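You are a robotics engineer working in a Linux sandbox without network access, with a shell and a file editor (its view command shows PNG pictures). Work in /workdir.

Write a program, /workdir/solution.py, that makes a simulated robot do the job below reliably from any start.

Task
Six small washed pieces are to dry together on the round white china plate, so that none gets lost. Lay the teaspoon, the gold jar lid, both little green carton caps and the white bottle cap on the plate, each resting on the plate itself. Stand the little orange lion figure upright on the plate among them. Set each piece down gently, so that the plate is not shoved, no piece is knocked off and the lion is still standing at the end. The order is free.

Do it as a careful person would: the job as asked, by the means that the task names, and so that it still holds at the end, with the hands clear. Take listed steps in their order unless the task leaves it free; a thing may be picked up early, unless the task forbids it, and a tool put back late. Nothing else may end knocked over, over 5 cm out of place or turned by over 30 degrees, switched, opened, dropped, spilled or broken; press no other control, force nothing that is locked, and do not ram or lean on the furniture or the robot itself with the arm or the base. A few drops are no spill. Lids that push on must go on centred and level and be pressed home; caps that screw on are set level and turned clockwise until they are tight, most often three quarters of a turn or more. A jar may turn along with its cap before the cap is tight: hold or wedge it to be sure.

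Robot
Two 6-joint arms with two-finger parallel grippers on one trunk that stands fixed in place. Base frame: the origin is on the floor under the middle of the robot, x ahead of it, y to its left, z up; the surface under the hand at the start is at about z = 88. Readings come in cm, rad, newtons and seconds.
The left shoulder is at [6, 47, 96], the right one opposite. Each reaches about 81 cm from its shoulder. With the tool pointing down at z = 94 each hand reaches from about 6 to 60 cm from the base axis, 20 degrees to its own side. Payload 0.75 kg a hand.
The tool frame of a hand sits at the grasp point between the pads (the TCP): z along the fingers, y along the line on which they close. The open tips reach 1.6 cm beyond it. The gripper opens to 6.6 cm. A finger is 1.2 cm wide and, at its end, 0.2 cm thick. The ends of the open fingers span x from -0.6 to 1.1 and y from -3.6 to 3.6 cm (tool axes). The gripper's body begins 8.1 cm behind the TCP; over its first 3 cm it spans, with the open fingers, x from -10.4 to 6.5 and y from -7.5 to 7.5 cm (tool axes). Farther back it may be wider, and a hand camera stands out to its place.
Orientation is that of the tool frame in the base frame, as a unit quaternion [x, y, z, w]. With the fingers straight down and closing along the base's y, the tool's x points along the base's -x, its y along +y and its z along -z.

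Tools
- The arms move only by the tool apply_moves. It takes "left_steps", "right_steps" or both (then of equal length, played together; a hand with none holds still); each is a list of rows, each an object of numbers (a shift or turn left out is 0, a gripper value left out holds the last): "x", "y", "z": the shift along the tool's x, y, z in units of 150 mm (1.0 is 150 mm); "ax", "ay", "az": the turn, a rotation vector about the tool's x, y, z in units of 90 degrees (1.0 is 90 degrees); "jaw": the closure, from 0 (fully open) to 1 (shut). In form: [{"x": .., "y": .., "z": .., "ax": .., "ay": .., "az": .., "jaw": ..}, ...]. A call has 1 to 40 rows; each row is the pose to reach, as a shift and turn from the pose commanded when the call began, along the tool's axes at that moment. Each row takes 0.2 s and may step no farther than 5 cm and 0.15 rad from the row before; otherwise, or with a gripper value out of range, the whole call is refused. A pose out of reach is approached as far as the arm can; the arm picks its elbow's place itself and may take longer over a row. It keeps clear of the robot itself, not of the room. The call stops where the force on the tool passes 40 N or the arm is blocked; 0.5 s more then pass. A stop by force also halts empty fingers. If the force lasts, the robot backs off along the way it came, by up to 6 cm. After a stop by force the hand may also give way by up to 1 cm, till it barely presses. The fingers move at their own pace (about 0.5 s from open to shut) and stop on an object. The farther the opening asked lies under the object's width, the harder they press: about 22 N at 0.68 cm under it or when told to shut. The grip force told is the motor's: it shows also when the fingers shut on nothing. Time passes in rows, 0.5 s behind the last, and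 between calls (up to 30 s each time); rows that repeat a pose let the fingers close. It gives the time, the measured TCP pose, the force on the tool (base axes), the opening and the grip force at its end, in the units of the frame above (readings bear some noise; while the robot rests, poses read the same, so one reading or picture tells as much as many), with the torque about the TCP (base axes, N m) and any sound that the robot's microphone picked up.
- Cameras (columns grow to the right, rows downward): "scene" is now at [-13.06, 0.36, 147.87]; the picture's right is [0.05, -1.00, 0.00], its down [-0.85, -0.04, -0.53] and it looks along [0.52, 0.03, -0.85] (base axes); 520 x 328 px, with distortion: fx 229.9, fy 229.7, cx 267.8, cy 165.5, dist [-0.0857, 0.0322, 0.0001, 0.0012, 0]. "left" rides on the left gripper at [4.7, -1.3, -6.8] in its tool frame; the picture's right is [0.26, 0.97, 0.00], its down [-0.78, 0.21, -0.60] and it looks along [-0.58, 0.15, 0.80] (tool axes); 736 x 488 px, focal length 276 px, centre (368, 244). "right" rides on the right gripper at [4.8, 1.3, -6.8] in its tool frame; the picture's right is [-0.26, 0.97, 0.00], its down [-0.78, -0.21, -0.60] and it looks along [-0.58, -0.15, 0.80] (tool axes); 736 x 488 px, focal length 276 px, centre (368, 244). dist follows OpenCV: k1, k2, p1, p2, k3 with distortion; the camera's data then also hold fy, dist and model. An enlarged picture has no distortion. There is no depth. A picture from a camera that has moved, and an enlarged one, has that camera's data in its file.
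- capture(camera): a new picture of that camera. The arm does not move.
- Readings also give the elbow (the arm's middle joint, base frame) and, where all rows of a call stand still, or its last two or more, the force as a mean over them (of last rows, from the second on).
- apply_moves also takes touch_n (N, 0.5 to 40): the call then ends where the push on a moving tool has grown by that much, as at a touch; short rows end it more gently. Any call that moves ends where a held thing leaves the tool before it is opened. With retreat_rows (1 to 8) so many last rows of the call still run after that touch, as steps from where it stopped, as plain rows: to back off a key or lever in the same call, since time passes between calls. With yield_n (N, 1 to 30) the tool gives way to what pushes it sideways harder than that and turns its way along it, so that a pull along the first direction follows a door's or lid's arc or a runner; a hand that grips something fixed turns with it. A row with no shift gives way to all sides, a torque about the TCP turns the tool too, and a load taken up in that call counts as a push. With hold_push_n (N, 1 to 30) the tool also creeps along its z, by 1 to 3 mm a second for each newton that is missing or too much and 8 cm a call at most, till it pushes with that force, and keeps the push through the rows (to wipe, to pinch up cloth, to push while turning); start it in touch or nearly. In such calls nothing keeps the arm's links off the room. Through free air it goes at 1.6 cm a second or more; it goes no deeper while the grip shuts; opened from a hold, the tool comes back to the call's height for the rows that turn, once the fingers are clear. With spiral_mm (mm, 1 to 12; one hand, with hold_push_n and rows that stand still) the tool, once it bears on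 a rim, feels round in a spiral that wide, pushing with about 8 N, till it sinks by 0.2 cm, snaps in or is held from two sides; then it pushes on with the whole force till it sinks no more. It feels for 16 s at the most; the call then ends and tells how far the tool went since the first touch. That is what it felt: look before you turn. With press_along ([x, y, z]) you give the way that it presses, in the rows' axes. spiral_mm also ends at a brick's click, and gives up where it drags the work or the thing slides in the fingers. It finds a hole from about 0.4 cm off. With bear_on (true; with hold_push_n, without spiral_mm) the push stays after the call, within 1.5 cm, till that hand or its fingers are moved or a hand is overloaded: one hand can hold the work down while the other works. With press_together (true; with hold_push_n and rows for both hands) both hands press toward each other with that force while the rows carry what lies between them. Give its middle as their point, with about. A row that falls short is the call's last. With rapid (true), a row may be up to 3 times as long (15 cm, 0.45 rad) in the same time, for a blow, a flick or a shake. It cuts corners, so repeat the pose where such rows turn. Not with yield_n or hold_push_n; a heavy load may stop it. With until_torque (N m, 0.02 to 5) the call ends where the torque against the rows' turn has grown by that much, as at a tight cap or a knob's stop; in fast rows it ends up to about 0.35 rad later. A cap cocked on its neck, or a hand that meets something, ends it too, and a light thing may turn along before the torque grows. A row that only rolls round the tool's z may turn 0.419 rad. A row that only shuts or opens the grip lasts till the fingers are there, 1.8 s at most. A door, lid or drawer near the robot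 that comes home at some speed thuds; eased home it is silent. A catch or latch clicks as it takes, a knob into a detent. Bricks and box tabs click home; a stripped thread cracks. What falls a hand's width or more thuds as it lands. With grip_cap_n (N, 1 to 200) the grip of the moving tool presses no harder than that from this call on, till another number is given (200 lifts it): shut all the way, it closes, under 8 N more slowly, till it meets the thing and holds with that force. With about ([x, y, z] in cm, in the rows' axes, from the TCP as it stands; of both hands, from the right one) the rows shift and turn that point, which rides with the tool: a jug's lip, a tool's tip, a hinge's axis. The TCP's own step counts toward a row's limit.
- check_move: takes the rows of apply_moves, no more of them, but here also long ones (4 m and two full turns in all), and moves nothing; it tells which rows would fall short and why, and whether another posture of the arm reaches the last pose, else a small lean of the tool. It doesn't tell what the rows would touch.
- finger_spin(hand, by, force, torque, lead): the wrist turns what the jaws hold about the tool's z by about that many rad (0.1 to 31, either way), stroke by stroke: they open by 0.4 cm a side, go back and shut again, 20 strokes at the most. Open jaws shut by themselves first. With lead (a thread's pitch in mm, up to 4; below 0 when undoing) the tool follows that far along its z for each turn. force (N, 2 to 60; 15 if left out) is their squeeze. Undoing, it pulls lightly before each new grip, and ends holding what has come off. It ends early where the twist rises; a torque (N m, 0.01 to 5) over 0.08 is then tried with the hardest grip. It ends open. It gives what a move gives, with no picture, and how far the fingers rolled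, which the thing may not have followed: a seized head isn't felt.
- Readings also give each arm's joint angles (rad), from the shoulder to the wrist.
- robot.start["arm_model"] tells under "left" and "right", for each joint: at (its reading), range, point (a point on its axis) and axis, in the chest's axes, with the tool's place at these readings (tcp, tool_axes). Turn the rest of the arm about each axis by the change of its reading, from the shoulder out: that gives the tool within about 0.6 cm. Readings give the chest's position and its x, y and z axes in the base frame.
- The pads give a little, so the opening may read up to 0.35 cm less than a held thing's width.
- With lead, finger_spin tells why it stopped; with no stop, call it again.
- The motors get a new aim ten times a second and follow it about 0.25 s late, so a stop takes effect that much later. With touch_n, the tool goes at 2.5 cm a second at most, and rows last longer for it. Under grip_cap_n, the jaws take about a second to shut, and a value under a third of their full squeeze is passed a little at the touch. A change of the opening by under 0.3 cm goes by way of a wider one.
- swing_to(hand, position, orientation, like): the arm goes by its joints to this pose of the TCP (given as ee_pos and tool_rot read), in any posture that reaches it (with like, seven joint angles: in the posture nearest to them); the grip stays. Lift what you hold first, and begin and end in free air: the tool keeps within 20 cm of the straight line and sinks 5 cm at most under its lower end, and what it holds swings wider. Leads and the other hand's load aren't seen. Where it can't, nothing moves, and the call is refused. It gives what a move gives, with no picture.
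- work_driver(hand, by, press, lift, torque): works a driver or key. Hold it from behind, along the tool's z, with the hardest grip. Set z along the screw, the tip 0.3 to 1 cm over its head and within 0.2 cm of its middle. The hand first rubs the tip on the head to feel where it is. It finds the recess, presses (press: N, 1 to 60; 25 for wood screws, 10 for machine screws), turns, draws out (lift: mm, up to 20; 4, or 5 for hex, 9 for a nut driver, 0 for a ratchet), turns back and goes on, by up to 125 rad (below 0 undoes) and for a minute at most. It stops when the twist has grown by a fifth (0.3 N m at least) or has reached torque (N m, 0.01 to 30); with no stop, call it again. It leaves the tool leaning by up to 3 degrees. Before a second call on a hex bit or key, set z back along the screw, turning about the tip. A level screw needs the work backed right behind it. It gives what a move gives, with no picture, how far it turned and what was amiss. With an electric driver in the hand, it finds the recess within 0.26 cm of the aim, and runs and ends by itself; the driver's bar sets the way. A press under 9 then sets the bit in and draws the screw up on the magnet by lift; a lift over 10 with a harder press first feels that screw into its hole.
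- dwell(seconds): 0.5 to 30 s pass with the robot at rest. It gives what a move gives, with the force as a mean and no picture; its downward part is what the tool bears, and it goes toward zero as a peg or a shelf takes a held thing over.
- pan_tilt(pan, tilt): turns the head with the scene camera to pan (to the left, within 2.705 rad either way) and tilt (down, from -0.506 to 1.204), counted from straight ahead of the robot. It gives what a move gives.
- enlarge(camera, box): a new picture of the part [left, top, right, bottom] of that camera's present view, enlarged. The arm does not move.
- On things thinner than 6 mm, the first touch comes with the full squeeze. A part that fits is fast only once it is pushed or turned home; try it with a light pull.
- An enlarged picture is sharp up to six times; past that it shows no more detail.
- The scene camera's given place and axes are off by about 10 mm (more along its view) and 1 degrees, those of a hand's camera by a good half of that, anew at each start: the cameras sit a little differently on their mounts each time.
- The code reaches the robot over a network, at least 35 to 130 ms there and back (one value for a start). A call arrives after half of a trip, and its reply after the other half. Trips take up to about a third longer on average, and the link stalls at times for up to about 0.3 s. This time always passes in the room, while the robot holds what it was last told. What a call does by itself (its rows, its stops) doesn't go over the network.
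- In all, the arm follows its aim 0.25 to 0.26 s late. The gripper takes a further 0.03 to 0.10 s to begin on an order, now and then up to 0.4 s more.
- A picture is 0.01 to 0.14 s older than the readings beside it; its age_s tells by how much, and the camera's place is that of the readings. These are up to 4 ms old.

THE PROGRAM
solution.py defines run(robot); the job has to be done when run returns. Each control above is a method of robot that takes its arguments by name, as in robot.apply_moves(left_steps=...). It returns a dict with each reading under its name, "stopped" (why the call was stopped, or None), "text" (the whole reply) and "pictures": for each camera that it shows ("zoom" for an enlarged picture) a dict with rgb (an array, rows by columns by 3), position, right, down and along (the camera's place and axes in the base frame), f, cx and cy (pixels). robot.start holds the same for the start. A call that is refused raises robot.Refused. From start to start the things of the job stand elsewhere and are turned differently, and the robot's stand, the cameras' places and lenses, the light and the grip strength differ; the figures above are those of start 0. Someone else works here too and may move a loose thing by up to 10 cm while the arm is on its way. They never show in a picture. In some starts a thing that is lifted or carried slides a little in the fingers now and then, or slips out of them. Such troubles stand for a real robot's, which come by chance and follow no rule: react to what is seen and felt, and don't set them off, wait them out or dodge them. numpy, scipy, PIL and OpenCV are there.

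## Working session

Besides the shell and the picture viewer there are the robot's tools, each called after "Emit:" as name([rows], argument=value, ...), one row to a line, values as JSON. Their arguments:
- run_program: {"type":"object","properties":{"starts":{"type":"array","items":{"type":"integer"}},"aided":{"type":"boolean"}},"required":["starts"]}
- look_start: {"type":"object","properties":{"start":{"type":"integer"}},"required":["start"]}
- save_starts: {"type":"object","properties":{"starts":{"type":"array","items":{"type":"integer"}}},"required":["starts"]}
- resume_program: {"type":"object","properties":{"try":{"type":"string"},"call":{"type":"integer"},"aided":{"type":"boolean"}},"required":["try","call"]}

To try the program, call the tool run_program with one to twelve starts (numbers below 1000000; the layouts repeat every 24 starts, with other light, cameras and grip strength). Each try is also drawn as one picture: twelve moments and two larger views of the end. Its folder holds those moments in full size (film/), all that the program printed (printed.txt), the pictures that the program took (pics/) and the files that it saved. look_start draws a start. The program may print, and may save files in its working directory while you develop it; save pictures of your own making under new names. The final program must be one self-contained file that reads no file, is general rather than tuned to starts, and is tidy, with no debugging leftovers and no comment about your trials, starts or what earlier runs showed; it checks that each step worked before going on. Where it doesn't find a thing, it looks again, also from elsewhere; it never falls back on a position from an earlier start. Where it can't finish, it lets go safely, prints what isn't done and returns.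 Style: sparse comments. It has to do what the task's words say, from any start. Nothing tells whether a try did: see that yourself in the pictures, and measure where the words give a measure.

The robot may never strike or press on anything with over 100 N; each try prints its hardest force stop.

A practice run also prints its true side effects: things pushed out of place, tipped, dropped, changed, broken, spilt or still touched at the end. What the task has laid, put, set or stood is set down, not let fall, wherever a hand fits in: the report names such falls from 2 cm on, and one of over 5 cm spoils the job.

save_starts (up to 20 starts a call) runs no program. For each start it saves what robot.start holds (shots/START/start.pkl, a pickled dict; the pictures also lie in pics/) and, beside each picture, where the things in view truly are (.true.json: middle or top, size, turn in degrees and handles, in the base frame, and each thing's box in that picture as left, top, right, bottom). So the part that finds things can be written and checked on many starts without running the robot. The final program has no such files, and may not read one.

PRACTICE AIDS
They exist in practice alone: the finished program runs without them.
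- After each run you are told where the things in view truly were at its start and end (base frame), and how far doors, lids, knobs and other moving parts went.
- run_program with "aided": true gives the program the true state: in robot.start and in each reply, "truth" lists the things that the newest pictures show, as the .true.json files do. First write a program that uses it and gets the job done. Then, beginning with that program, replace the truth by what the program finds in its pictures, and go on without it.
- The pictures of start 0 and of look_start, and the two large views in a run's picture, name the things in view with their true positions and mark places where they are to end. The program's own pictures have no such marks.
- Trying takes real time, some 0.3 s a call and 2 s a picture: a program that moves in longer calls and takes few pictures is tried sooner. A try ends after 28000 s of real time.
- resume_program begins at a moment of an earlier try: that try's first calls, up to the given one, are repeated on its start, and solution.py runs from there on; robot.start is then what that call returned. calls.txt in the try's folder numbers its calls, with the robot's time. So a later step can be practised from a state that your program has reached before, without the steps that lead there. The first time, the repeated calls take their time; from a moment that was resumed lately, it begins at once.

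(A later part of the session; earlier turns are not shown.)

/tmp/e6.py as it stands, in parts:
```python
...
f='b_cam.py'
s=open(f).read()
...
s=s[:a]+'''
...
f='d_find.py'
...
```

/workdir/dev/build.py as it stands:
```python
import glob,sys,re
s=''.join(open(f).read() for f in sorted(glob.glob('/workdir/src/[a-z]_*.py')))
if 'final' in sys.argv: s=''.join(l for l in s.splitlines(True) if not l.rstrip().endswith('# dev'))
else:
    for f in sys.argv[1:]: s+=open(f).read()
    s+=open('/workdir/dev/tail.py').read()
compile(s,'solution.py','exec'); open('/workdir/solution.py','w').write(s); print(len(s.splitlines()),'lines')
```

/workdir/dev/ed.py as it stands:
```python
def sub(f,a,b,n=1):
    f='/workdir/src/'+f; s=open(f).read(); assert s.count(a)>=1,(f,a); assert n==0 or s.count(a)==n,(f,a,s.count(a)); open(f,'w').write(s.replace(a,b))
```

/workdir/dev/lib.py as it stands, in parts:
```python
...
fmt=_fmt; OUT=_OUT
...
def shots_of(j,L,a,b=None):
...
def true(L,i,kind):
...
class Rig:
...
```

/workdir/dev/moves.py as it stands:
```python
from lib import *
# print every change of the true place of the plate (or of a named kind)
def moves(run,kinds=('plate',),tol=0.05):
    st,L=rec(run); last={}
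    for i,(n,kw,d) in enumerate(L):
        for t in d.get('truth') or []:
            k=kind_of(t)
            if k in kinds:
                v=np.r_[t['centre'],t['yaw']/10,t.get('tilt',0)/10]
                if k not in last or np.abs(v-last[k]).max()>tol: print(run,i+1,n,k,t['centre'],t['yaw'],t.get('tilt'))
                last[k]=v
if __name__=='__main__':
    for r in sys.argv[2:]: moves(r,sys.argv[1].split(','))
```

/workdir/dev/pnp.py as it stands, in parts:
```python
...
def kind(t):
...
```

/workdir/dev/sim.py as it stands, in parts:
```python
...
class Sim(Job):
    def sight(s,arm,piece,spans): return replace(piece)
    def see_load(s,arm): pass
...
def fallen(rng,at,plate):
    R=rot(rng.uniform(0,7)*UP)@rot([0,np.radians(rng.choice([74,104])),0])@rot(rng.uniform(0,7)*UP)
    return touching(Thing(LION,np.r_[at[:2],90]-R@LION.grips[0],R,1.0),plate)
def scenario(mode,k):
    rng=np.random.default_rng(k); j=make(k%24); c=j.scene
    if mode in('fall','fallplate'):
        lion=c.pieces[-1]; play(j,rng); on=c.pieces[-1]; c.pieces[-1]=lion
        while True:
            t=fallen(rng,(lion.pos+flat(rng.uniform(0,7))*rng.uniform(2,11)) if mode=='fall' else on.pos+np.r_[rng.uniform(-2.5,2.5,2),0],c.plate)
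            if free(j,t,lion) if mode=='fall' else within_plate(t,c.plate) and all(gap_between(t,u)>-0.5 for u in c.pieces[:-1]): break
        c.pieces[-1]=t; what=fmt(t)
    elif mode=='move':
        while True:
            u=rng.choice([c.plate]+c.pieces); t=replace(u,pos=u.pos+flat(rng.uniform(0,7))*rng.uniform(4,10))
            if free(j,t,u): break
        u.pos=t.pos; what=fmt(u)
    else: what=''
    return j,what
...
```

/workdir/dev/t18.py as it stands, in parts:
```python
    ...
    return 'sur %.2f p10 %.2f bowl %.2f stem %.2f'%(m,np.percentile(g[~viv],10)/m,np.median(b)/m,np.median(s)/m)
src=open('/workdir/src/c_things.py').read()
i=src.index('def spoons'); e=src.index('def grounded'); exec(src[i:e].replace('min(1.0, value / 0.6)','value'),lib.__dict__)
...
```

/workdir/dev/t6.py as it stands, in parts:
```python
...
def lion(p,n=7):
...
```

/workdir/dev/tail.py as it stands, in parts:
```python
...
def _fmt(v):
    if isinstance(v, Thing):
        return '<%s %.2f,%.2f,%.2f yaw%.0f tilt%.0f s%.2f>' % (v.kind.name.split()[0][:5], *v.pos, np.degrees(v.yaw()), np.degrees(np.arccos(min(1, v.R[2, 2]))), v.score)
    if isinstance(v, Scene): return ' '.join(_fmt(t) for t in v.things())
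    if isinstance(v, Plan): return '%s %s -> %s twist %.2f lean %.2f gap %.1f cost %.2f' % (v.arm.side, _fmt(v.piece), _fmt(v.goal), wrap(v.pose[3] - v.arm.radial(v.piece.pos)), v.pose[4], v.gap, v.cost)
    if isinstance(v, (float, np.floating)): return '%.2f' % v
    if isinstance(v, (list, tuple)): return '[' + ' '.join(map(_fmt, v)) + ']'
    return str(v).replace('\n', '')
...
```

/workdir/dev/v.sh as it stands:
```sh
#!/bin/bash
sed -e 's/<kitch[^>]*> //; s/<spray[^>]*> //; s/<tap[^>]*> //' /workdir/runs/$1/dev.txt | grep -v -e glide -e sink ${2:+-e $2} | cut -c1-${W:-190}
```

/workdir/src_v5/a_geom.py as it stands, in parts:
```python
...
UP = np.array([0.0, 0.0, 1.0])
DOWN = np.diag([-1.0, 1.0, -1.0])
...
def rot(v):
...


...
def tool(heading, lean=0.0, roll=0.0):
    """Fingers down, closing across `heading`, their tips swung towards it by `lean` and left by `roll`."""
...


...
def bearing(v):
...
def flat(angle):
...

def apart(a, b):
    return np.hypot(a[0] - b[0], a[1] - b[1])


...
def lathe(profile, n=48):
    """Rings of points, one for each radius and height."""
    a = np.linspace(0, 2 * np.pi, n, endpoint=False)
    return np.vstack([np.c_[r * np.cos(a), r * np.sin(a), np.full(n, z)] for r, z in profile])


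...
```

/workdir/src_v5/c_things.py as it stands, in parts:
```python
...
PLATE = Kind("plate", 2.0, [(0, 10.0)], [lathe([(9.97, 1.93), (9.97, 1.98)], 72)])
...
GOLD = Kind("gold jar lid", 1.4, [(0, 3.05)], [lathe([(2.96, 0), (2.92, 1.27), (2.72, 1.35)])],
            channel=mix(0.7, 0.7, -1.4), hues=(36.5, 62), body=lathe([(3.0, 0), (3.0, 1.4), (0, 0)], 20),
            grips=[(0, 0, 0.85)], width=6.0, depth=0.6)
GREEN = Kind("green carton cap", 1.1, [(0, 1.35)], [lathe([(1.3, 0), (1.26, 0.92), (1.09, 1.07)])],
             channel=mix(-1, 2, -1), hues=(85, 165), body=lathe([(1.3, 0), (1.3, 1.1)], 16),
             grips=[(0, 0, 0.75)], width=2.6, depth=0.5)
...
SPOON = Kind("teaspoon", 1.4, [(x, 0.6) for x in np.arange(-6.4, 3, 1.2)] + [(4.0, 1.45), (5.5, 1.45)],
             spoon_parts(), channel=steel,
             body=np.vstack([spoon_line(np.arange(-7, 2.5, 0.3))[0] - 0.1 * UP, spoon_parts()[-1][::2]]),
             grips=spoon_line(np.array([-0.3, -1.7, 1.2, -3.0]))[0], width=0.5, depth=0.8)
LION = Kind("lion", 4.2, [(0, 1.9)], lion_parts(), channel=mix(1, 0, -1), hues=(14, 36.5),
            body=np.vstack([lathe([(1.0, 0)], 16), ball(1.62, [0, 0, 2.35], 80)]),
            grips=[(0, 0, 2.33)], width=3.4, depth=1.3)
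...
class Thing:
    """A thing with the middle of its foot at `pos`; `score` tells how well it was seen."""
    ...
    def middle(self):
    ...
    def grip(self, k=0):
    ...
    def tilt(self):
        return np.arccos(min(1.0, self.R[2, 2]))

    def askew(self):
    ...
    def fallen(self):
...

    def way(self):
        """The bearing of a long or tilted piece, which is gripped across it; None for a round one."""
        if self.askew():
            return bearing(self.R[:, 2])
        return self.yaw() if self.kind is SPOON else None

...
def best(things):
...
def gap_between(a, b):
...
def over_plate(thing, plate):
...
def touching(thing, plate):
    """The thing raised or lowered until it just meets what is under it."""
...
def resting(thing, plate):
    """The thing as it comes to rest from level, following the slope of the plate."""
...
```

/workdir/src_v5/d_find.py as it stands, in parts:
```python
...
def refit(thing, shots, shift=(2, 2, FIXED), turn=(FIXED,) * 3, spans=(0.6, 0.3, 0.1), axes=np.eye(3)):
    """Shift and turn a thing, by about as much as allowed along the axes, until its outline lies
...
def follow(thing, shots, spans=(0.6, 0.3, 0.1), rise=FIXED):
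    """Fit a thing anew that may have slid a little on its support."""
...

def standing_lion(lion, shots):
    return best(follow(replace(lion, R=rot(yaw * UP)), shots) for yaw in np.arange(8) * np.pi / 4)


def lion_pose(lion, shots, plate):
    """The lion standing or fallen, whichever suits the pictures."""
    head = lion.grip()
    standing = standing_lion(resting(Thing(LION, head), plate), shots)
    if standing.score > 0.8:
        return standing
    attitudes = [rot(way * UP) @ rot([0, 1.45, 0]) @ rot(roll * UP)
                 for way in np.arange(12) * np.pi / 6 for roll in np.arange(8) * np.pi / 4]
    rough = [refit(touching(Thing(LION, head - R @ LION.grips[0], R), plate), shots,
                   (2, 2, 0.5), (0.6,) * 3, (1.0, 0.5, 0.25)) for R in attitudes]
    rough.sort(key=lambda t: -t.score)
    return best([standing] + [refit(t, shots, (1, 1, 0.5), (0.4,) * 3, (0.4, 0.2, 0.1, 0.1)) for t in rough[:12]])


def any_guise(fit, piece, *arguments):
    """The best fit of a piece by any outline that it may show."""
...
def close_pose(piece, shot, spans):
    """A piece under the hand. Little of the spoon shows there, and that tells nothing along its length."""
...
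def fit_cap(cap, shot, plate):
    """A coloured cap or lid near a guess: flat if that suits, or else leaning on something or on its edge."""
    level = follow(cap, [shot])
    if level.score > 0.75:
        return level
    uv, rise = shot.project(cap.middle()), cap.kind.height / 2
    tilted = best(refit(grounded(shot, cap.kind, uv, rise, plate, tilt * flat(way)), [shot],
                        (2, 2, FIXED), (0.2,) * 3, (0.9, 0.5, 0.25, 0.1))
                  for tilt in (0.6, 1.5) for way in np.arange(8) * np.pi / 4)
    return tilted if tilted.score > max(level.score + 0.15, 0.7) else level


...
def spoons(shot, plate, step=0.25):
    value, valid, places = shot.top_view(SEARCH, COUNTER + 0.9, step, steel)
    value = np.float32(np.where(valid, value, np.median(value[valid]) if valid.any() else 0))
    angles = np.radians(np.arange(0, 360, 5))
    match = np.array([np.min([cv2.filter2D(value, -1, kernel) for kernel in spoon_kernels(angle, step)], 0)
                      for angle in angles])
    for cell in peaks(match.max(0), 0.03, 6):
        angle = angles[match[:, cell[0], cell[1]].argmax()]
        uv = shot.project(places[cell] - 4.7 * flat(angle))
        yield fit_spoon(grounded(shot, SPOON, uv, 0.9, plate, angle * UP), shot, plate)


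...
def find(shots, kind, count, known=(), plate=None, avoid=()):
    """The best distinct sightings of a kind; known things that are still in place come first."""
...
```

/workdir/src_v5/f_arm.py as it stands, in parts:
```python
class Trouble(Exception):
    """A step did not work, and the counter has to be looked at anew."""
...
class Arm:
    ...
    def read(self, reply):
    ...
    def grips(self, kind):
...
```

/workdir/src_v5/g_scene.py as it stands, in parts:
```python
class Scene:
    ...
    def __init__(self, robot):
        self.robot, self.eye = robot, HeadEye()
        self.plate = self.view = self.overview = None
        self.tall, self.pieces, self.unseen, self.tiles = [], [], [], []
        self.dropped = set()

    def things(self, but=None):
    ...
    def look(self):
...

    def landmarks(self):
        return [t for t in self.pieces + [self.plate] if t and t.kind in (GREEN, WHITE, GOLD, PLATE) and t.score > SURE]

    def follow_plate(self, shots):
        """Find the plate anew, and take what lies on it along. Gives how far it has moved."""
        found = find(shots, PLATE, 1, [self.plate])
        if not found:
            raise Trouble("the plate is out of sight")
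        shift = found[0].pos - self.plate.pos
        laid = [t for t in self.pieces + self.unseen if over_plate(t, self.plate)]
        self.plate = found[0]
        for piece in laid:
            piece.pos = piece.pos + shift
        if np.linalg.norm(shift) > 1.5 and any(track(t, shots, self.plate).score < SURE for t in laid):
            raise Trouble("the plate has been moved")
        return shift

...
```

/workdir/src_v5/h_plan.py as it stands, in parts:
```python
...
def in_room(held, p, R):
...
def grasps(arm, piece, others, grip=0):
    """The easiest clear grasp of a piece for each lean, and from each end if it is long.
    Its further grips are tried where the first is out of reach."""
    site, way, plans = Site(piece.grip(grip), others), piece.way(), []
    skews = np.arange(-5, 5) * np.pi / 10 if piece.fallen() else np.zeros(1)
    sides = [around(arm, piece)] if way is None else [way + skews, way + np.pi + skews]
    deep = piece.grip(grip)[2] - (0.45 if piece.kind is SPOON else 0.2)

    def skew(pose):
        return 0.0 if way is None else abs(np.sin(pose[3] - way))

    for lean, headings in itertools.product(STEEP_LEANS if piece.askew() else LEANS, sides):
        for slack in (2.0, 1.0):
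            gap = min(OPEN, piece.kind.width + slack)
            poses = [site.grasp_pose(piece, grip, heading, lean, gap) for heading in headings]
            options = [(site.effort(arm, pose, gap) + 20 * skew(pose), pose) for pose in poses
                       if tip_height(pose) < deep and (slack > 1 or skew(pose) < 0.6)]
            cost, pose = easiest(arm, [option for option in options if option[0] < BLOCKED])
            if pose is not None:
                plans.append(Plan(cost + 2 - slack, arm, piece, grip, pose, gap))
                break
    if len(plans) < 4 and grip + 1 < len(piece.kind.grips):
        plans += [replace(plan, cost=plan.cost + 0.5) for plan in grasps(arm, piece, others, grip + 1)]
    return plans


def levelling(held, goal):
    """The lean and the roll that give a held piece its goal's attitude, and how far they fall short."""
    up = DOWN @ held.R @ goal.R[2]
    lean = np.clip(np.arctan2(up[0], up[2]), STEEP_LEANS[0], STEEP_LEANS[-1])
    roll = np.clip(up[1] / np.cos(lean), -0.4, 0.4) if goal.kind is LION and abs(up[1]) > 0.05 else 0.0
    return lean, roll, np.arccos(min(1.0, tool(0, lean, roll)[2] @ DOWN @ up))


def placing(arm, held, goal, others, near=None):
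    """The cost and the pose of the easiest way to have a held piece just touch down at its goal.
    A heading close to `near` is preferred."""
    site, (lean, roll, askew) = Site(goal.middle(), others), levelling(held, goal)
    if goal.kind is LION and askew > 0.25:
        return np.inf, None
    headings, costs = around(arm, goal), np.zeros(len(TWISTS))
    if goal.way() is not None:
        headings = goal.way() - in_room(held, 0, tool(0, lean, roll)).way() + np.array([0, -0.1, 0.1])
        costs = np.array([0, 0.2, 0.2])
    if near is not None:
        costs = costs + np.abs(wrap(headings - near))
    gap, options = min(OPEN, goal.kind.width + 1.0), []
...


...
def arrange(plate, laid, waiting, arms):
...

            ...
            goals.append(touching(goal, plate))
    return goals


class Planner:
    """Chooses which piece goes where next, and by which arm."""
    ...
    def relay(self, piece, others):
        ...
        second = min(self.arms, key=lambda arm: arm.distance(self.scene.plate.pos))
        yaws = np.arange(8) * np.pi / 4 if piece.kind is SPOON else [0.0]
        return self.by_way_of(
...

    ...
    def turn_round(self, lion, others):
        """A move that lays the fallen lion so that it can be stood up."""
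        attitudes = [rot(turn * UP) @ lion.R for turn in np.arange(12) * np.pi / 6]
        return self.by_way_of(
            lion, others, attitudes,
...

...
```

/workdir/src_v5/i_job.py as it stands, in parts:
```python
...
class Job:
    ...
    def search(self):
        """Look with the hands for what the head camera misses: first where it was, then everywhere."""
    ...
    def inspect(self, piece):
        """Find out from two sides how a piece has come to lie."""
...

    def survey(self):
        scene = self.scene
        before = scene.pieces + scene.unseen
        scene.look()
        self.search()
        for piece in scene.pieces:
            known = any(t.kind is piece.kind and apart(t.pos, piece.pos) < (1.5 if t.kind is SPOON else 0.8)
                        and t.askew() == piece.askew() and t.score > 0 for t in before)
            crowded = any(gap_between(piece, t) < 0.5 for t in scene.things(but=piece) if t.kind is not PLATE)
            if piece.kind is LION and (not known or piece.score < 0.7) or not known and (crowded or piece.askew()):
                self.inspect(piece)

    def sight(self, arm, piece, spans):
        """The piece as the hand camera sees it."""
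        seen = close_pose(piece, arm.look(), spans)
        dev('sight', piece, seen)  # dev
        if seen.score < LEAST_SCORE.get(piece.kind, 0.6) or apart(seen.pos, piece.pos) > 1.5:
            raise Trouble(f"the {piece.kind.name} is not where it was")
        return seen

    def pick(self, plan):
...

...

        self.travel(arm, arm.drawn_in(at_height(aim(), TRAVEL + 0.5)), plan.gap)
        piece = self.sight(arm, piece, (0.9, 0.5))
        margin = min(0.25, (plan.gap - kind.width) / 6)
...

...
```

View /workdir/m1.png

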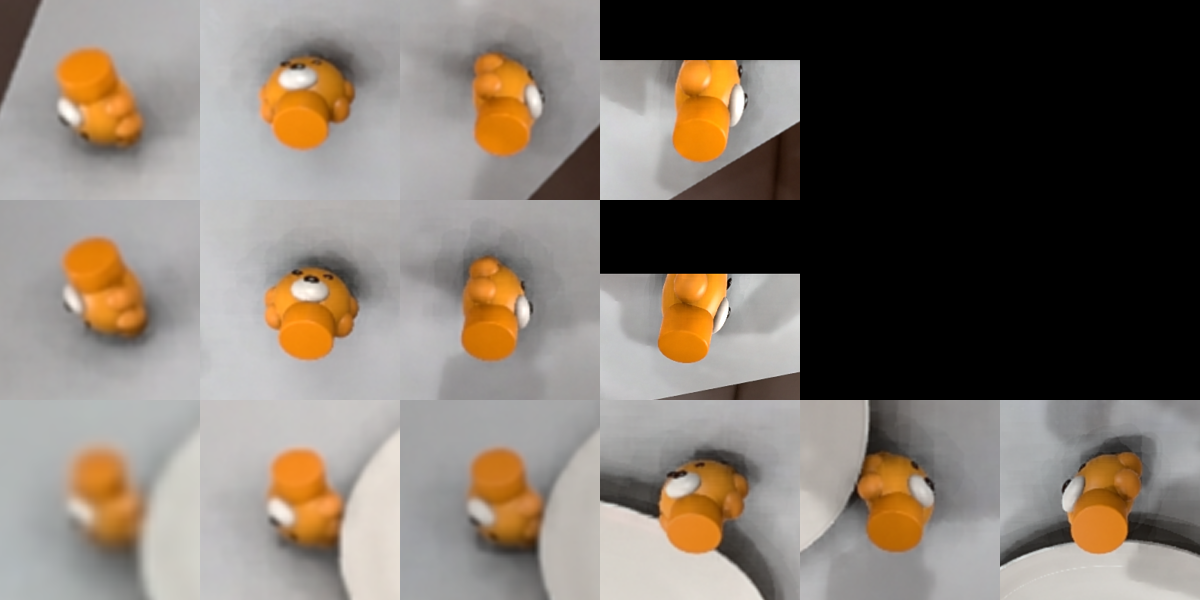

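```bash
cd /workdir/dev; export OMP_NUM_THREADS=1 OPENBLAS_NUM_THREADS=1; python - <<'E'
from ed import sub
sub('c_things.py','''    def way(self):
        """The bearing of a long or tilted piece, which is gripped across it; None for a round one."""
        if self.askew():
''','''    def upturned(self):
        return self.tilt() > 2.7

    def way(self):
        """The bearing of a long or tilted piece, which is gripped across it; None for a round one."""
        if self.askew() and not self.upturned():
''')
sub('c_things.py','return np.arccos(min(1.0, self.R[2, 2]))','return np.arccos(np.clip(self.R[2, 2], -1, 1))')
sub('d_find.py','''def standing_lion(lion, shots):
    return best(follow(replace(lion, R=rot(yaw * UP)), shots) for yaw in np.arange(8) * np.pi / 4)


def lion_pose(lion, shots, plate):
    """The lion standing or fallen, whichever suits the pictures."""
    head = lion.grip()
    standing = standing_lion(resting(Thing(LION, head), plate), shots)
    if standing.score > 0.8:
        return standing
    attitudes = [rot(way * UP) @ rot([0, 1.45, 0]) @ rot(roll * UP)
                 for way in np.arange(12) * np.pi / 6 for roll in np.arange(8) * np.pi / 4]
    rough = [refit(touching(Thing(LION, head - R @ LION.grips[0], R), plate), shots,
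                   (2, 2, 0.5), (0.6,) * 3, (1.0, 0.5, 0.25)) for R in attitudes]
    rough.sort(key=lambda t: -t.score)
    return best([standing] + [refit(t, shots, (1, 1, 0.5), (0.4,) * 3, (0.4, 0.2, 0.1, 0.1)) for t in rough[:12]])
''','''def lion_pose(lion, shots, plate):
    """The lion on its foot, on its head or on its side, whichever suits the pictures."""
    def guesses(tilt, ways):
        attitudes = [rot(way * UP) @ rot([0, tilt, 0]) @ rot(roll * UP) for way in ways for roll in turns(8)]
        return [touching(Thing(LION, lion.grip() - R @ LION.grips[0], R), plate) for R in attitudes]

    standing = best(follow(guess, shots) for guess in guesses(0, [0]))
    if standing.score > 0.8:
        return standing
    upturned = best(follow(guess, shots, (1.5, 0.8, 0.4, 0.2, 0.1)) for guess in guesses(np.pi, [0]))
    rough = [refit(guess, shots, (2, 2, 0.5), (0.6,) * 3, (1.0, 0.5, 0.25)) for guess in guesses(1.45, turns(12))]
    rough.sort(key=lambda t: -t.score)
    lying = [refit(t, shots, (1, 1, 0.5), (0.4,) * 3, (0.4, 0.2, 0.1, 0.1)) for t in rough[:12]]
    return best([standing, upturned] + lying)
''')
sub('a_geom.py','''def apart(a, b):''','''def turns(n):
    return np.arange(n) * 2 * np.pi / n


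def apart(a, b):''')
sub('a_geom.py','a = np.linspace(0, 2 * np.pi, n, endpoint=False)','a = turns(n)')
sub('d_find.py','for way in np.arange(8) * np.pi / 4)','for way in turns(8))')
sub('d_find.py','np.radians(np.arange(0, 360, 5))','turns(72)')
sub('h_plan.py','yaws = np.arange(8) * np.pi / 4 if','yaws = turns(8) if')
sub('h_plan.py','''        attitudes = [rot(turn * UP) @ lion.R for turn in np.arange(12) * np.pi / 6]
''','''        attitudes = [rot(1.45 * flat(turn) if lion.upturned() else turn * UP) @ lion.R for turn in turns(12)]
''')
sub('h_plan.py','''goal.way() - in_room(held, 0, tool(0, lean, roll)).way() + np.array([0, -0.1, 0.1])''','''bearing(goal.R @ (tool(0, lean, roll) @ held.R)[0]) + np.array([0, -0.1, 0.1])''')
sub('h_plan.py','''np.arccos(min(1.0, tool(0, lean, roll)[2] @ DOWN @ up))''','''np.arccos(np.clip(tool(0, lean, roll)[2] @ DOWN @ up, -1, 1))''')
sub('h_plan.py','''skews = np.arange(-5, 5) * np.pi / 10 if piece.fallen() else np.zeros(1)''','''skews = np.arange(-5, 5) * np.pi / 10 if piece.kind is LION else np.zeros(1)''')
sub('g_scene.py','''Gives how far it has moved."""
        found = find(shots, PLATE, 1, [self.plate])
        if not found:
            raise Trouble("the plate is out of sight")
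''','''Gives how far it has moved, or None."""
        found = find(shots, PLATE, 1, [self.plate])
        if not found:
            return None
''')
sub('i_job.py','''                return goal
            if np.linalg.norm(shift) < 1.5:''','''                return goal
            if shift is None:
                raise Trouble("the plate is out of sight")
            if np.linalg.norm(shift) < 1.5:''')
sub('i_job.py','''    def survey(self):
        scene = self.scene
        before = scene.pieces + scene.unseen
        scene.look()
        self.search()
        for piece in scene.pieces:
            known = any(t.kind is piece.kind and apart(t.pos, piece.pos) < (1.5 if t.kind is SPOON else 0.8)
                        and t.askew() == piece.askew() and t.score > 0 for t in before)
            crowded = any(gap_between(piece, t) < 0.5 for t in scene.things(but=piece) if t.kind is not PLATE)
            if piece.kind is LION and (not known or piece.score < 0.7) or not known and (crowded or piece.askew()):
                self.inspect(piece)
''','''    def survey(self):
        scene = self.scene
        before = [t for t in scene.pieces if t.score > 0]
        scene.look()
        self.search()
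        for piece in scene.pieces:
            if scene.doubtful(piece, before):
                self.inspect(piece)
''')
sub('g_scene.py','''    def landmarks(self):''','''    def doubtful(self, piece, before):
        """Whether a piece may lie otherwise than it seems from one side."""
        known = any(t.kind is piece.kind and t.askew() == piece.askew()
                    and apart(t.pos, piece.pos) < (1.5 if t.kind is SPOON else 0.8) for t in before)
        if piece.kind is LION:
            return not known or piece.score < 0.7
        crowded = any(gap_between(piece, t) < 0.5 for t in self.things(but=piece) if t.kind is not PLATE)
        return not known and (crowded or piece.askew() or piece.kind in self.upset)

    def landmarks(self):''')
sub('i_job.py','''    def sight(self, arm, piece, spans):
        """The piece as the hand camera sees it."""
        seen = close_pose(piece, arm.look(), spans)
''','''    def sight(self, plan, piece, spans):
        """The piece as the hand camera sees it."""
        seen = close_pose(piece, plan.arm.look(), spans)
''')
sub('i_job.py','''> 1.5:
            raise Trouble(f"the {piece.kind.name} is not where''','''> 1.5:
            plan.piece.score = 0.0
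            self.scene.upset.add(piece.kind)
            raise Trouble(f"the {piece.kind.name} is not where''')
sub('i_job.py','self.sight(arm, piece','self.sight(plan, piece',2)
E
sed -i 's/\.dropped/.upset/g' ../src/*.py; grep -n "upset" ../src/*.py | cut -c1-150; sed -i 's/np.arccos(min(1, v.R\[2, 2\]))/v.tilt()/' tail.py
cat > t64.py <<'E'
from lib import *
for run,a,b in (('016_start26',105,119),('016_start27',54,68),('016_start29',54,70),('016_start30',54,65),('016_start30',117,128),('016_start30',166,177),('016_start26',54,66),('016_start27',130,140)):
    j=Rig(run); t=true(j.L,b-3,'lion'); P=true(j.L,b,'plate'); plate=Thing(PLATE,np.r_[P['centre'][:2],88])
    S=shots_of(j,j.L,a,b); print(run,t['centre'],t['tilt'])
    heads=[s for i,s in S if s.q is None][1:4]; hands=[s for i,s in S if s.q is not None][:2]
    t0=time.time(); f=find(heads,LION,1,[],plate); t1=time.time()
    print('   ',fmt(f),f[0].middle(),fmt(lion_pose(f[0],hands,plate)),'%.1f %.1f'%(t1-t0,time.time()-t1))
E
python t64.py
```

```text
../src/g_scene.py:11:        self.upset = set()
../src/g_scene.py:59:        return not known and (crowded or piece.askew() or piece.kind in self.upset)
../src/g_scene.py:79:        least = 0.2 if piece.kind in self.upset else -0.7
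../src/h_plan.py:335:        waiting = sorted(astray, key=lambda t: t.kind not in scene.upset) + [t for t in waiting if t not in astray]
../src/i_job.py:119:            self.scene.upset.add(piece.kind)
../src/i_job.py:228:        self.scene.upset.discard(goal.kind)
../src/i_job.py:261:            self.scene.upset.add(arm.held.kind)
016_start26 [44.5, 31.0, 90.0] 180
    [<lion 46.56,32.16,89.21 yaw-97 tilt78 s1.00>] [44.71 31.27 89.65] <lion 44.53,31.25,91.95 yaw47 tilt180 s0.93> 1.5 2.2
016_start27 [41.5, 35.5, 90.0] 180
    [<lion 44.18,36.90,89.61 yaw-21 tilt91 s0.90>] [42.44 35.73 89.58] <lion 42.05,35.54,91.95 yaw41 tilt180 s0.92> 1.1 2.3
016_start29 [48.5, 11.7, 90.0] 180
    [<lion 50.90,12.02,89.49 yaw-86 tilt88 s0.92>] [48.83 11.74 89.56] <lion 48.46,11.64,91.95 yaw47 tilt180 s0.92> 2.8 2.3
016_start30 [42.5, 24.9, 89.6] 104
    [<lion 42.26,26.86,89.98 yaw21 tilt103 s1.00>] [42.71 24.86 89.52] <lion 42.17,26.79,90.14 yaw24 tilt104 s1.00> 2.3 2.3
016_start30 [35.7, 18.9, 89.6] 104
    [<lion 35.45,18.80,88.00 yaw-102 tilt0 s0.91>] [35.45 18.8  90.1 ] <lion 34.05,18.16,90.21 yaw103 tilt105 s1.00> 0.2 2.3
016_start30 [42.0, 27.5, 89.6] 104
    [<lion 44.04,27.10,89.83 yaw70 tilt97 s0.93>] [42.01 27.57 89.56] <lion 43.96,26.99,90.17 yaw63 tilt104 s0.94> 2.4 2.4
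016_start26 [44.6, 23.8, 89.6] 104
    [<lion 42.76,23.49,90.12 yaw115 tilt105 s1.00>] [44.73 23.96 89.56] <lion 42.84,23.58,90.00 yaw113 tilt105 s1.00> 2.4 2.7
016_start27 [26.9, 14.4, 89.6] 104
    [<lion 28.69,12.84,89.90 yaw8 tilt101 s1.00>] [27.58 14.58 89.52] <lion 28.57,12.86,89.91 yaw-5 tilt103 s0.96> 2.3 2.4
```

```bash
cd /workdir/dev; export OMP_NUM_THREADS=1 OPENBLAS_NUM_THREADS=1; python - <<'E'
from ed import sub
sub('g_scene.py','return not known or piece.score < 0.7\n','return not known or piece.score < 0.7 or over_plate(piece, self.plate)\n')
s=open('sim.py').read()
s=s.replace("def sight(s,arm,piece,spans)","def sight(s,plan,piece,spans)")
s=s.replace("rng.choice([74,104])","rng.choice([180] if 'up' in sys.argv else [74,104])")
s=s.replace("""    else: what=''""","""    elif mode=='lean':
        u=rng.choice([t for t in c.pieces if t.kind in (GOLD,GOLD,GREEN)][:2]); w=u.kind.width/2
        while True:
            a=rng.uniform(0,7); tilt=rng.uniform(0.5,0.75) if u.kind is GOLD else 1.57
            t=touching(Thing(u.kind,c.plate.pos+flat(a)*(10+w*rng.uniform(0.1,0.5) if u.kind is GOLD else rng.uniform(11.5,16)),rot(tilt*flat(a+np.pi/2 if u.kind is GOLD else rng.uniform(0,7))),1.0),c.plate)
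            if all(gap_between(t,v)>0.3 for v in c.things(but=u) if v.kind is not PLATE): break
        u.pos,u.R=t.pos,t.R; what=fmt(u)
    else: what=''""")
open('sim.py','w').write(s)
E
(python sim.py fall 0 12 up > s1.txt 2>&1 &  python sim.py lean 0 16 > s2.txt 2>&1; wait); cut -c1-260 s1.txt s2.txt
```

```text
0 <lion 59.61,3.16,91.95 yaw42 tilt180 s1.00> Llio*:0.72 Llio*:0.88 Llio:0.58  q5 0.22 room 0.20   6s
1 <lion 52.58,17.93,91.95 yaw120 tilt180 s1.00> Llio*:0.50 Llio*:-0.75 (13) Llio:0.00  q5 0.49 room 0.39   9s
2 <lion 49.23,14.71,91.95 yaw96 tilt180 s1.00> Llio*:0.72 Llio*:0.88 Llio:0.50  q5 0.26 room 0.28   10s
3 <lion 43.98,41.42,91.95 yaw92 tilt180 s1.00> Llio*:0.88 Llio*:0.88 Llio:0.15  q5 0.22 room 0.31   12s
4 <lion 48.87,23.06,91.95 yaw66 tilt180 s1.00> Llio*:0.50 Llio*:-0.75 (13) Llio:0.00  q5 0.50 room 0.40   5s
5 <lion 39.88,25.24,91.95 yaw-159 tilt180 s1.00> Llio*:0.72 Llio*:0.88 Llio:0.40  q5 0.26 room -0.07  (['attempt', 'park'], [-0.6, -2.4, 1.0], [2.3, 90.9]) 5s
6 <lion 48.95,22.68,91.95 yaw-13 tilt180 s1.00> Llio*:0.50 Llio*:-0.75 (13) Llio:0.50  q5 0.45 room 0.36   6s
7 <lion 37.33,28.17,91.95 yaw160 tilt180 s1.00> Llio*:-0.75 Llio*:-0.60 (12) Llio:0.65  q5 0.29 room 0.30   7s
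8 <lion 53.64,26.69,91.95 yaw46 tilt180 s1.00> Llio*:0.88 Llio*:0.88 Llio:0.40  q5 0.22 room -0.10  (['attempt', 'park'], [-0.4, 2.4, 1.6], [2.3, 90.9]) 7s
9 <lion 46.77,35.07,91.95 yaw-100 tilt180 s1.00> Llio*:-0.45 Llio*:-0.75 (10) Llio:0.15  q5 0.22 room 0.34   5s
10 <lion 45.97,15.68,91.95 yaw137 tilt180 s1.00> Llio*:0.72 Llio*:0.88 Llio:0.58  q5 0.26 room 0.30   6s
11 <lion 50.57,45.08,91.95 yaw-117 tilt180 s1.00> Llio*:0.88 Llio*:0.88 Llio:0.58  q5 0.22 room -0.10  (['attempt', 'park'], [-0.4, -2.4, 1.6], [2.3, 90.8]) 7s
0 <green 38.35,5.10,89.29 yaw7 tilt90 s1.00> Rgol:0.15 Rtea:0.30 Rgre:0.00 Lwhi:0.30 Llio:0.65 UNDONE ['green carton cap'] q5 0.71 room 0.18   9s
1 <gold 51.46,4.74,89.53 yaw-3 tilt31 s1.00> Rgol:0.88 Rtea:0.30 Lgre:0.00 Rgre:0.00 Lwhi:0.50 Llio:0.50  q5 0.40 room 0.31   8s
2 <green 37.08,7.07,89.29 yaw37 tilt90 s1.00> Rgol:0.30 Rtea:0.15 Lgre:0.00 Rgre:0.15 Lwhi:0.50 Llio:0.50  q5 0.34 room 0.19   8s
3 <green 47.29,23.65,89.29 yaw53 tilt90 s1.00> Rgol:0.50 Ltea:0.72 Lgre:0.50 Rgre:0.50 Lwhi:0.00 Llio:0.58  q5 0.37 room 0.19   9s
4 <green 17.91,-4.74,89.28 yaw32 tilt90 s1.00> Rgol:0.15 Rtea:0.15 Rgre:-0.75 Rgre:0.00 Lwhi:0.00 Llio:0.58  q5 0.31 room 0.18   12s
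5 <green 57.89,-8.01,89.30 yaw-65 tilt90 s1.00> Rgol:0.50 Rtea:0.30 Rgre:0.72 Rgre:0.15 Lwhi:0.30 Llio:0.30  q5 0.56 room 0.16   8s
6 <gold 42.65,5.24,89.66 yaw5 tilt34 s1.00> Lgol*:0.50 Rgol:0.58 Rtea*:0.00 Rtea:0.40 Lgre:0.40 Rgre:0.30 Lwhi:0.50 Llio:0.50  q5 0.43 room 0.15   25s
7 <green 64.89,0.66,89.30 yaw-82 tilt90 s1.00> Rgol:0.40 Rtea:0.50 Rgre:0.30 Lwhi:0.50 Llio:0.50 UNDONE ['green carton cap'] q5 0.41 room 0.18   7s
8 <green 57.77,13.00,89.30 yaw-44 tilt90 s1.00> Rgol:0.50 Rtea*:0.00 Ltea:0.15 Rgre:0.58 Lwhi:0.50 Llio:0.40 UNDONE ['green carton cap'] q5 0.35 room 0.25   18s
9 <gold 35.95,15.38,89.80 yaw5 tilt37 s1.00> Lgol:0.50 Rtea:0.50 Lgre:0.15 Rgre:0.15 Lwhi:0.00 Llio:0.15  q5 0.56 room 0.24   7s
10 <green 56.48,17.32,89.29 yaw60 tilt90 s1.00> Rgol:0.50 Ltea:0.72 Lgre:0.30 Rgre:0.50 Lwhi:0.40 Llio:0.50  q5 0.52 room 0.17   9s
11 <gold 44.90,6.42,89.82 yaw-5 tilt37 s1.00> Lgol*:0.50 Lgol:0.50 Rtea*:0.00 Ltea:0.40 Lgre:0.00 Lgre:0.58 Lwhi:0.15 Llio:0.30  q5 0.48 room 0.24   20s
12 <green 58.53,4.67,89.30 yaw72 tilt90 s1.00> Rgol:0.15 Rtea:0.40 Rgre:0.40 Lwhi:0.50 Llio:0.40 UNDONE ['green carton cap'] q5 0.40 room 0.22   7s
13 <green 67.99,-1.72,89.29 yaw-75 tilt90 s1.00> Rgol:0.50 Rtea:0.65 Rgre:0.50 Lwhi:0.50 Llio:0.40 UNDONE ['green carton cap'] q5 0.38 room 0.20   8s
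14 <gold 33.14,11.94,89.88 yaw7 tilt39 s1.00> Lgol:-0.45 Rtea:0.50 Lgre:0.40 Rgre:0.30 Lwhi:0.00 Llio:0.00  q5 0.46 room 0.19   7s
15 <green 48.67,-5.67,89.30 yaw18 tilt90 s1.00> Rgol:0.00 Rtea*:0.00 Rtea:0.15 Rgre:-0.75 Rgre:0.30 Lwhi:0.00 Llio:0.15  q5 0.68 room 0.22   17s
```

```bash
cd /workdir/dev; python build.py; W=150 ./v.sh 014_start33 seen | grep -e DROP -e plan -e trouble; python moves.py gold,white 014_start33 | cut -c12- | awk '$8>20' | head; sed -n '50,62p' ../runs/016_start29/calls.txt | tr '\n' ';'
```

```text
1830 lines
 42 plan right <gold 50.33,-12.30,88.00 yaw0 tilt0 s0.96> -> <gold 40.23,-0.16,89.33 yaw-112 tilt0 s0.00> twist 0.00 lean 0.30 gap 6.6 cost 0.60
 53 DROPPED gold jar lid 0.58
 53 trouble test drop
 79 plan right <teasp 38.92,-21.03,88.00 yaw158 tilt0 s1.00> -> <teasp 44.00,0.95,89.46 yaw-146 tilt0 s0.00> twist -1.06 lean 0.40 gap 2.5 cost 1.16
 83 trouble the teaspoon is not where it was
108 plan right <teasp 45.25,-23.36,88.00 yaw158 tilt0 s1.00> -> <teasp 36.89,7.68,89.45 yaw-121 tilt0 s0.00> twist -0.93 lean 0.40 gap 2.5 cost 1.06
150 plan left <green 39.51,25.82,88.00 yaw0 tilt0 s1.00> -> <green 39.47,4.92,88.62 yaw52 tilt0 s0.00> twist 0.00 lean 0.00 gap 4.6 cost 0.11
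161 DROPPED green carton cap 0.60
161 trouble test drop
187 plan left <green 39.46,13.21,89.80 yaw8 tilt1 s1.00> -> <green 46.36,6.38,88.78 yaw-14 tilt0 s0.00> twist -0.60 lean 0.15 gap 4.6 cost 0.68
231 plan right <green 40.30,-10.23,88.00 yaw0 tilt0 s1.00> -> <green 39.26,4.49,88.62 yaw1 tilt0 s0.00> twist 0.00 lean 0.30 gap 4.6 cost 2.66
275 plan left <white 30.47,21.90,88.00 yaw-0 tilt0 s1.00> -> <white 37.95,0.13,89.06 yaw30 tilt0 s0.00> twist 0.00 lean 0.15 gap 5.4 cost 0.79
286 DROPPED white bottle cap 0.84
286 trouble test drop
312 plan left <lion 37.86,34.49,88.00 yaw-30 tilt0 s1.00> -> <lion 42.11,8.28,88.62 yaw-40 tilt0 s0.00> twist 0.00 lean 0.00 gap 5.4 cost 0.47
323 DROPPED lion 0.50
323 trouble test drop
349 plan left <lion 40.12,21.45,88.01 yaw-53 tilt0 s1.00> -> <lion 42.03,8.37,88.62 yaw30 tilt0 s0.00> twist 0.00 lean 0.00 gap 5.4 cost 0.40
 52 apply_moves gold [44.0, -4.6, 90.3] -84.0 34
 117 apply_moves gold [44.1, -4.4, 90.3] -83.0 36
 195 apply_moves gold [44.1, -4.4, 90.3] -83.0 35
 285 apply_moves white [38.0, -0.9, 89.9] 149.0 165
50 111.0 s apply_moves;51 113.7 s apply_moves;52 118.0 s apply_moves;53 120.1 s apply_moves;54 125.6 s apply_moves;55 128.1 s apply_moves;56 129.7 s apply_moves;57 135.5 s apply_moves;58 135.6 s enlarge;59 135.8 s enlarge;60 136.0 s enlarge;61 136.1 s enlarge;62 144.5 s apply_moves;
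```

Emit:
resume_program(try="016_start29", call=56, aided=true)

```text
start 29: the program ran to its end; ended at 633 s after 272 calls; force stops 0; side effects: none; picture: runs/017_start29/film.png
truly, at the start (base frame, cm): teaspoon middle [35.4, -21.5, 88.7], turned -2.0 degrees; side plate middle [46.7, 0.1, 89.0], turned -98.0 degrees; lid middle [50.0, -17.0, 88.7], turned -90.0 degrees; lid middle [39.0, 21.0, 88.5], turned -90.0 degrees; lid middle [40.0, -15.0, 88.5], turned -90.0 degrees; washing-up liquid cap middle [30.0, 17.0, 88.9], turned -90.0 degrees; lion straw topper middle [50.6, 24.2, 90.0], turned 7.0 degrees; spray bottle trigger middle [65.0, -13.3, 110.5], turned to -0.0 degrees (shut 0.0, open 20.0); top linen unit drawer middle [42.1, 9.1, 77.2], slid to 0.0 (shut 0.0, open 38.5); spray bottle middle [65.0, -17.0, 101.5], turned -90.0 degrees
truly, at the end (base frame, cm): teaspoon middle [44.9, 2.1, 89.4], turned 66.0 degrees; side plate middle [46.7, 0.1, 89.0], turned -98.0 degrees; lid middle [49.8, -3.8, 89.6], turned -50.0 degrees; lid middle [43.1, 5.7, 89.5], turned -29.0 degrees; lid middle [40.0, -2.1, 89.6], turned -129.0 degrees; washing-up liquid cap middle [40.6, 2.3, 89.9], turned -125.0 degrees; lion straw topper middle [50.1, 2.2, 90.6], turned -28.0 degrees; kitchen roll middle [65.0, 31.0, 99.5], turned -90.0 degrees; pure water lever middle [64.0, -47.8, 93.0], turned to 0.0 degrees (shut 0.0, open 80.0)
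truly, parts that move: spray bottle trigger turns from 0 (shut) to 20 (open) degrees: -0 at the start, -0 to -0 on the way, -0 at the end; top linen unit drawer slides from 0 (shut) to 385 (open) mm: 0 at the start, 0 to 0 on the way, 0 at the end; pure water lever turns from 0 (shut) to 80 (open) degrees: 0 at the start, 0 to 0 on the way, 0 at the end; second linen unit drawer slides from 0 (shut) to 385 (open) mm: 0 at the start, 0 to 0 on the way, 0 at the end; filtered water lever turns from 0 (shut) to 80 (open) degrees: 0 at the start, 0 to 0 on the way, 0 at the end; third linen unit drawer slides from 0 (shut) to 385 (open) mm: 0 at the start, 0 to 0 on the way, 0 at the end; heater temperature dial turns from -45 (shut) to 45 (open) degrees: 0 at the start, 0 to 0 on the way, 0 at the end; heater power button slides from 0 (shut) to 4 (open) mm: -0 at the start, -0 to -0 on the way, -0 at the end
the lion is not where it was
the lion can't be set down there
All six pieces are on the plate, and the lion stands.
calls 272 cpu 40
```

```bash
cd /workdir/dev; W=190 ./v.sh 017_start29 seen | grep -e lion -e trouble | cut -c1-175; python moves.py lion,plate 017_start29 | awk '{print $2,$4,$5,$6,$7,$8,$9}' | tr '\n' ';' | cut -c1-1500
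```

```text
 42 plan left <lion 50.92,12.00,89.45 yaw-88 tilt87 s1.00> -> <lion 38.07,30.82,89.46 yaw62 tilt87 s0.00> twist -1.42 lean 0.30 gap 5.4 cost 20.81
 45 sight <lion 50.92,12.00,89.45 yaw-88 tilt87 s1.00> <lion 51.05,12.26,89.43 yaw-82 tilt87 s0.23>
 45 trouble the lion is not where it was
 54 inspect <lion 50.95,12.01,89.45 yaw-88 tilt87 s0.96> <lion 48.44,11.61,91.95 yaw47 tilt180 s0.92>
 55 plan left <lion 48.44,11.61,91.95 yaw47 tilt180 s0.96> -> <lion 29.04,22.19,89.88 yaw32 tilt97 s0.00> twist -0.90 lean 0.72 gap 5.4 cost 9.09
 58 sight <lion 48.44,11.61,91.95 yaw47 tilt180 s0.96> <lion 48.46,11.70,91.94 yaw46 tilt180 s0.92>
 60 sight <lion 48.46,11.70,91.94 yaw46 tilt180 s0.92> <lion 48.47,11.67,91.96 yaw46 tilt180 s0.88>
 68 load <lion 29.08,22.19,93.16 yaw32 tilt96 s0.00> <lion 29.01,21.98,93.47 yaw29 tilt100 s0.88>
 68 trouble the lion can't be set down there
 70 load <lion 28.98,21.98,93.45 yaw29 tilt100 s0.00> <lion 28.98,21.99,93.47 yaw29 tilt100 s0.87>
 75 load <lion 28.90,22.15,91.46 yaw28 tilt98 s0.00> <lion 28.90,22.14,91.46 yaw28 tilt98 s0.87>
 77 load <lion 28.82,22.01,92.09 yaw27 tilt98 s0.00> <lion 28.83,22.02,92.09 yaw27 tilt98 s0.88>
 80 put -0.07 [-0.06  0.02  0.17] <lion 28.85,22.06,90.55 yaw28 tilt98 s0.00> <plate 46.58,-0.00,88.00 yaw-0 tilt0 s1.00>
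 92 inspect <lion 28.22,22.58,88.70 yaw-139 tilt67 s0.97> <lion 27.38,21.96,90.04 yaw53 tilt105 s0.98>
215 plan left <lion 27.36,22.03,90.04 yaw52 tilt105 s0.97> -> <lion 40.00,27.00,88.00 yaw0 tilt0 s0.00> twist -0.47 lean 0.88 gap 5.4 cost 3.27
217 sight <lion 27.36,22.03,90.04 yaw52 tilt105 s0.97> <lion 27.36,22.09,90.04 yaw52 tilt105 s0.88>
219 sight <lion 27.36,22.09,90.04 yaw52 tilt105 s0.88> <lion 27.36,22.07,90.06 yaw53 tilt105 s0.97>
227 load <lion 40.43,26.70,89.60 yaw-13 tilt12 s0.00> <lion 40.48,26.68,89.65 yaw-13 tilt11 s0.94>
229 load <lion 40.35,26.81,89.31 yaw-13 tilt10 s0.00> <lion 40.35,26.82,89.31 yaw-13 tilt10 s0.94>
233 put -0.00 [0.01 0.07 0.1 ] <lion 40.32,26.75,88.07 yaw-13 tilt10 s0.00> <plate 46.58,0.00,88.00 yaw0 tilt0 s1.00>
241 plan left <lion 40.20,26.83,88.00 yaw-11 tilt0 s0.94> -> <lion 49.87,2.39,88.62 yaw6 tilt0 s0.00> twist 0.00 lean 0.40 gap 5.4 cost 0.89
243 sight <lion 40.20,26.83,88.00 yaw-11 tilt0 s0.94> <lion 40.19,26.82,88.02 yaw-14 tilt0 s1.00>
245 sight <lion 40.19,26.82,88.02 yaw-14 tilt0 s1.00> <lion 40.18,26.84,88.04 yaw-14 tilt0 s1.00>
253 load <lion 49.81,2.38,91.06 yaw-46 tilt0 s0.00> <lion 50.00,2.64,91.35 yaw-41 tilt7 s0.96>
256 load <lion 49.92,2.46,89.88 yaw-27 tilt0 s0.00> <lion 49.92,2.47,89.89 yaw-27 tilt1 s0.98>
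259 put 0.05 [-0.11 -0.01  0.05] <lion 50.01,2.39,88.70 yaw-27 tilt1 s0.00> <plate 46.57,0.01,88.00 yaw0 tilt0 s0.87>
271 inspect <lion 49.96,2.13,88.62 yaw-25 tilt0 s0.96> <lion 49.92,2.15,88.62 yaw-28 tilt0 s0.98>
1 plate [46.7, 0.1, 89.0] -98.0 0;1 lion [48.5, 11.7, 90.0] 46.0 180;63 lion [48.6, 11.7, 90.0] 46.0 180;64 lion [48.6, 11.8, 93.2] 46.0 180;65 lion [28.2, 23.9, 93.1] 27.0 98;69 lion [28.2, 23.9, 93.0] 27.0 98;71 lion [28.2, 23.9, 93.0] 27.0 97;72 lion [28.1, 24.1, 91.1] 26.0 96;76 lion [28.0, 24.0, 91.8] 26.0 96;78 lion [28.1, 23.9, 90.9] 26.0 96;79 lion [28.0, 24.1, 90.6] 26.0 95;80 lion [28.0, 24.0, 90.3] 26.0 96;82 lion [27.1, 23.9, 89.6] 45.0 104;83 lion [27.0, 23.9, 89.6] 50.0 104;222 lion [26.9, 23.9, 89.6] 52.0 104;223 lion [27.1, 24.0, 91.1] 51.0 103;224 lion [40.1, 27.0, 91.6] -13.0 11;228 lion [40.0, 27.1, 91.3] -13.0 10;230 lion [40.0, 27.1, 90.8] -13.0 11;231 lion [39.8, 27.1, 90.4] -13.0 10;232 lion [39.9, 27.1, 90.3] -13.0 10;233 lion [39.9, 27.0, 90.1] -13.0 10;235 lion [40.2, 26.9, 90.0] -13.0 0;248 lion [40.2, 27.1, 90.3] -9.0 7;249 lion [40.1, 27.0, 93.4] -9.0 7;250 lion [49.9, 2.6, 93.4] -41.0 7;254 lion [50.0, 2.6, 91.4] -26.0 0;255 lion [50.0, 2.5, 92.0] -26.0 1;257 lion [50.1, 2.4, 91.2] -26.0 0;258 lion [50.0, 2.4, 90.9] -26.0 0;259 lion [50.1, 2.4, 90.8] -26.0 0;260 lion [50.1, 2.4, 91.1] -26.0 1;261 lion [50.1, 2.2, 90.6] -28.0 0;
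```

Emit:
resume_program(try="014_start33", call=292, aided=true)

```text
start 33: the program ran to its end; ended at 805 s after 97 calls; force stops 0; side effects: none; picture: runs/018_start33/film.png
truly, at the start (base frame, cm): teaspoon middle [38.7, -20.8, 88.7], turned 158.0 degrees; side plate middle [40.7, 5.2, 89.0], turned 99.0 degrees; lid middle [50.0, -12.0, 88.7], turned -90.0 degrees; lid middle [39.0, 26.0, 88.5], turned -90.0 degrees; lid middle [40.0, -10.0, 88.5], turned -90.0 degrees; washing-up liquid cap middle [30.0, 22.0, 88.9], turned -90.0 degrees; lion straw topper middle [37.3, 34.7, 90.0], turned -29.0 degrees; kitchen roll middle [65.0, 36.0, 99.5], turned -90.0 degrees; top linen unit drawer middle [42.1, 14.1, 77.2], slid to 0.0 (shut 0.0, open 38.5); spray bottle trigger middle [65.0, -8.3, 110.5], turned to -0.0 degrees (shut 0.0, open 20.0); spray bottle middle [65.0, -12.0, 101.5], turned -90.0 degrees; heater power button middle [45.4, -21.3, 144.0], slid to -0.0 (shut 0.0, open 0.4)
truly, at the end (base frame, cm): teaspoon middle [36.9, 7.5, 89.7], turned -122.0 degrees; side plate middle [40.7, 5.2, 89.0], turned 99.0 degrees; lid middle [43.9, 1.1, 89.7], turned -96.0 degrees; lid middle [45.9, 6.6, 89.2], turned -13.0 degrees; lid middle [38.9, 4.7, 89.2], turned -80.0 degrees; washing-up liquid cap middle [38.0, -0.9, 89.9], turned 149.0 degrees; lion straw topper middle [41.7, 8.4, 90.6], turned -72.0 degrees; kitchen roll middle [65.0, 36.0, 99.5], turned -90.0 degrees; pure water lever middle [64.0, -42.8, 93.0], turned to 0.0 degrees (shut 0.0, open 80.0); tap spout middle [58.4, -70.9, 116.5], turned to 0.0 degrees (shut -35.0, open 75.0); pink hand towel middle [26.5, -58.5, 72.3], its own corners [[24.6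, -48.9, 59.8], [25.4, -68.4, 59.8], [27.6, -67.9, 65.1], [27.7, -48.6, 65.2]], 8% lying open; filtered water lever middle [64.0, -50.4, 93.0], turned to 0.0 degrees (shut 0.0, open 80.0)
truly, parts that move: top linen unit drawer slides from 0 (shut) to 385 (open) mm: 0 at the start, 0 to 0 on the way, 0 at the end; spray bottle trigger turns from 0 (shut) to 20 (open) degrees: -0 at the start, -0 to -0 on the way, -0 at the end; heater power button slides from 0 (shut) to 4 (open) mm: -0 at the start, -0 to -0 on the way, -0 at the end; heater temperature dial turns from -45 (shut) to 45 (open) degrees: 0 at the start, 0 to 0 on the way, 0 at the end; filtered water lever turns from 0 (shut) to 80 (open) degrees: 0 at the start, 0 to 0 on the way, 0 at the end; tap spout turns from -35 (shut) to 75 (open) degrees: 0 at the start, 0 to 0 on the way, 0 at the end; second linen unit drawer slides from 0 (shut) to 385 (open) mm: 0 at the start, 0 to 0 on the way, 0 at the end; pure water lever turns from 0 (shut) to 80 (open) degrees: 0 at the start, 0 to 0 on the way, 0 at the end
All six pieces are on the plate, and the lion stands.
calls 97 cpu 19
```

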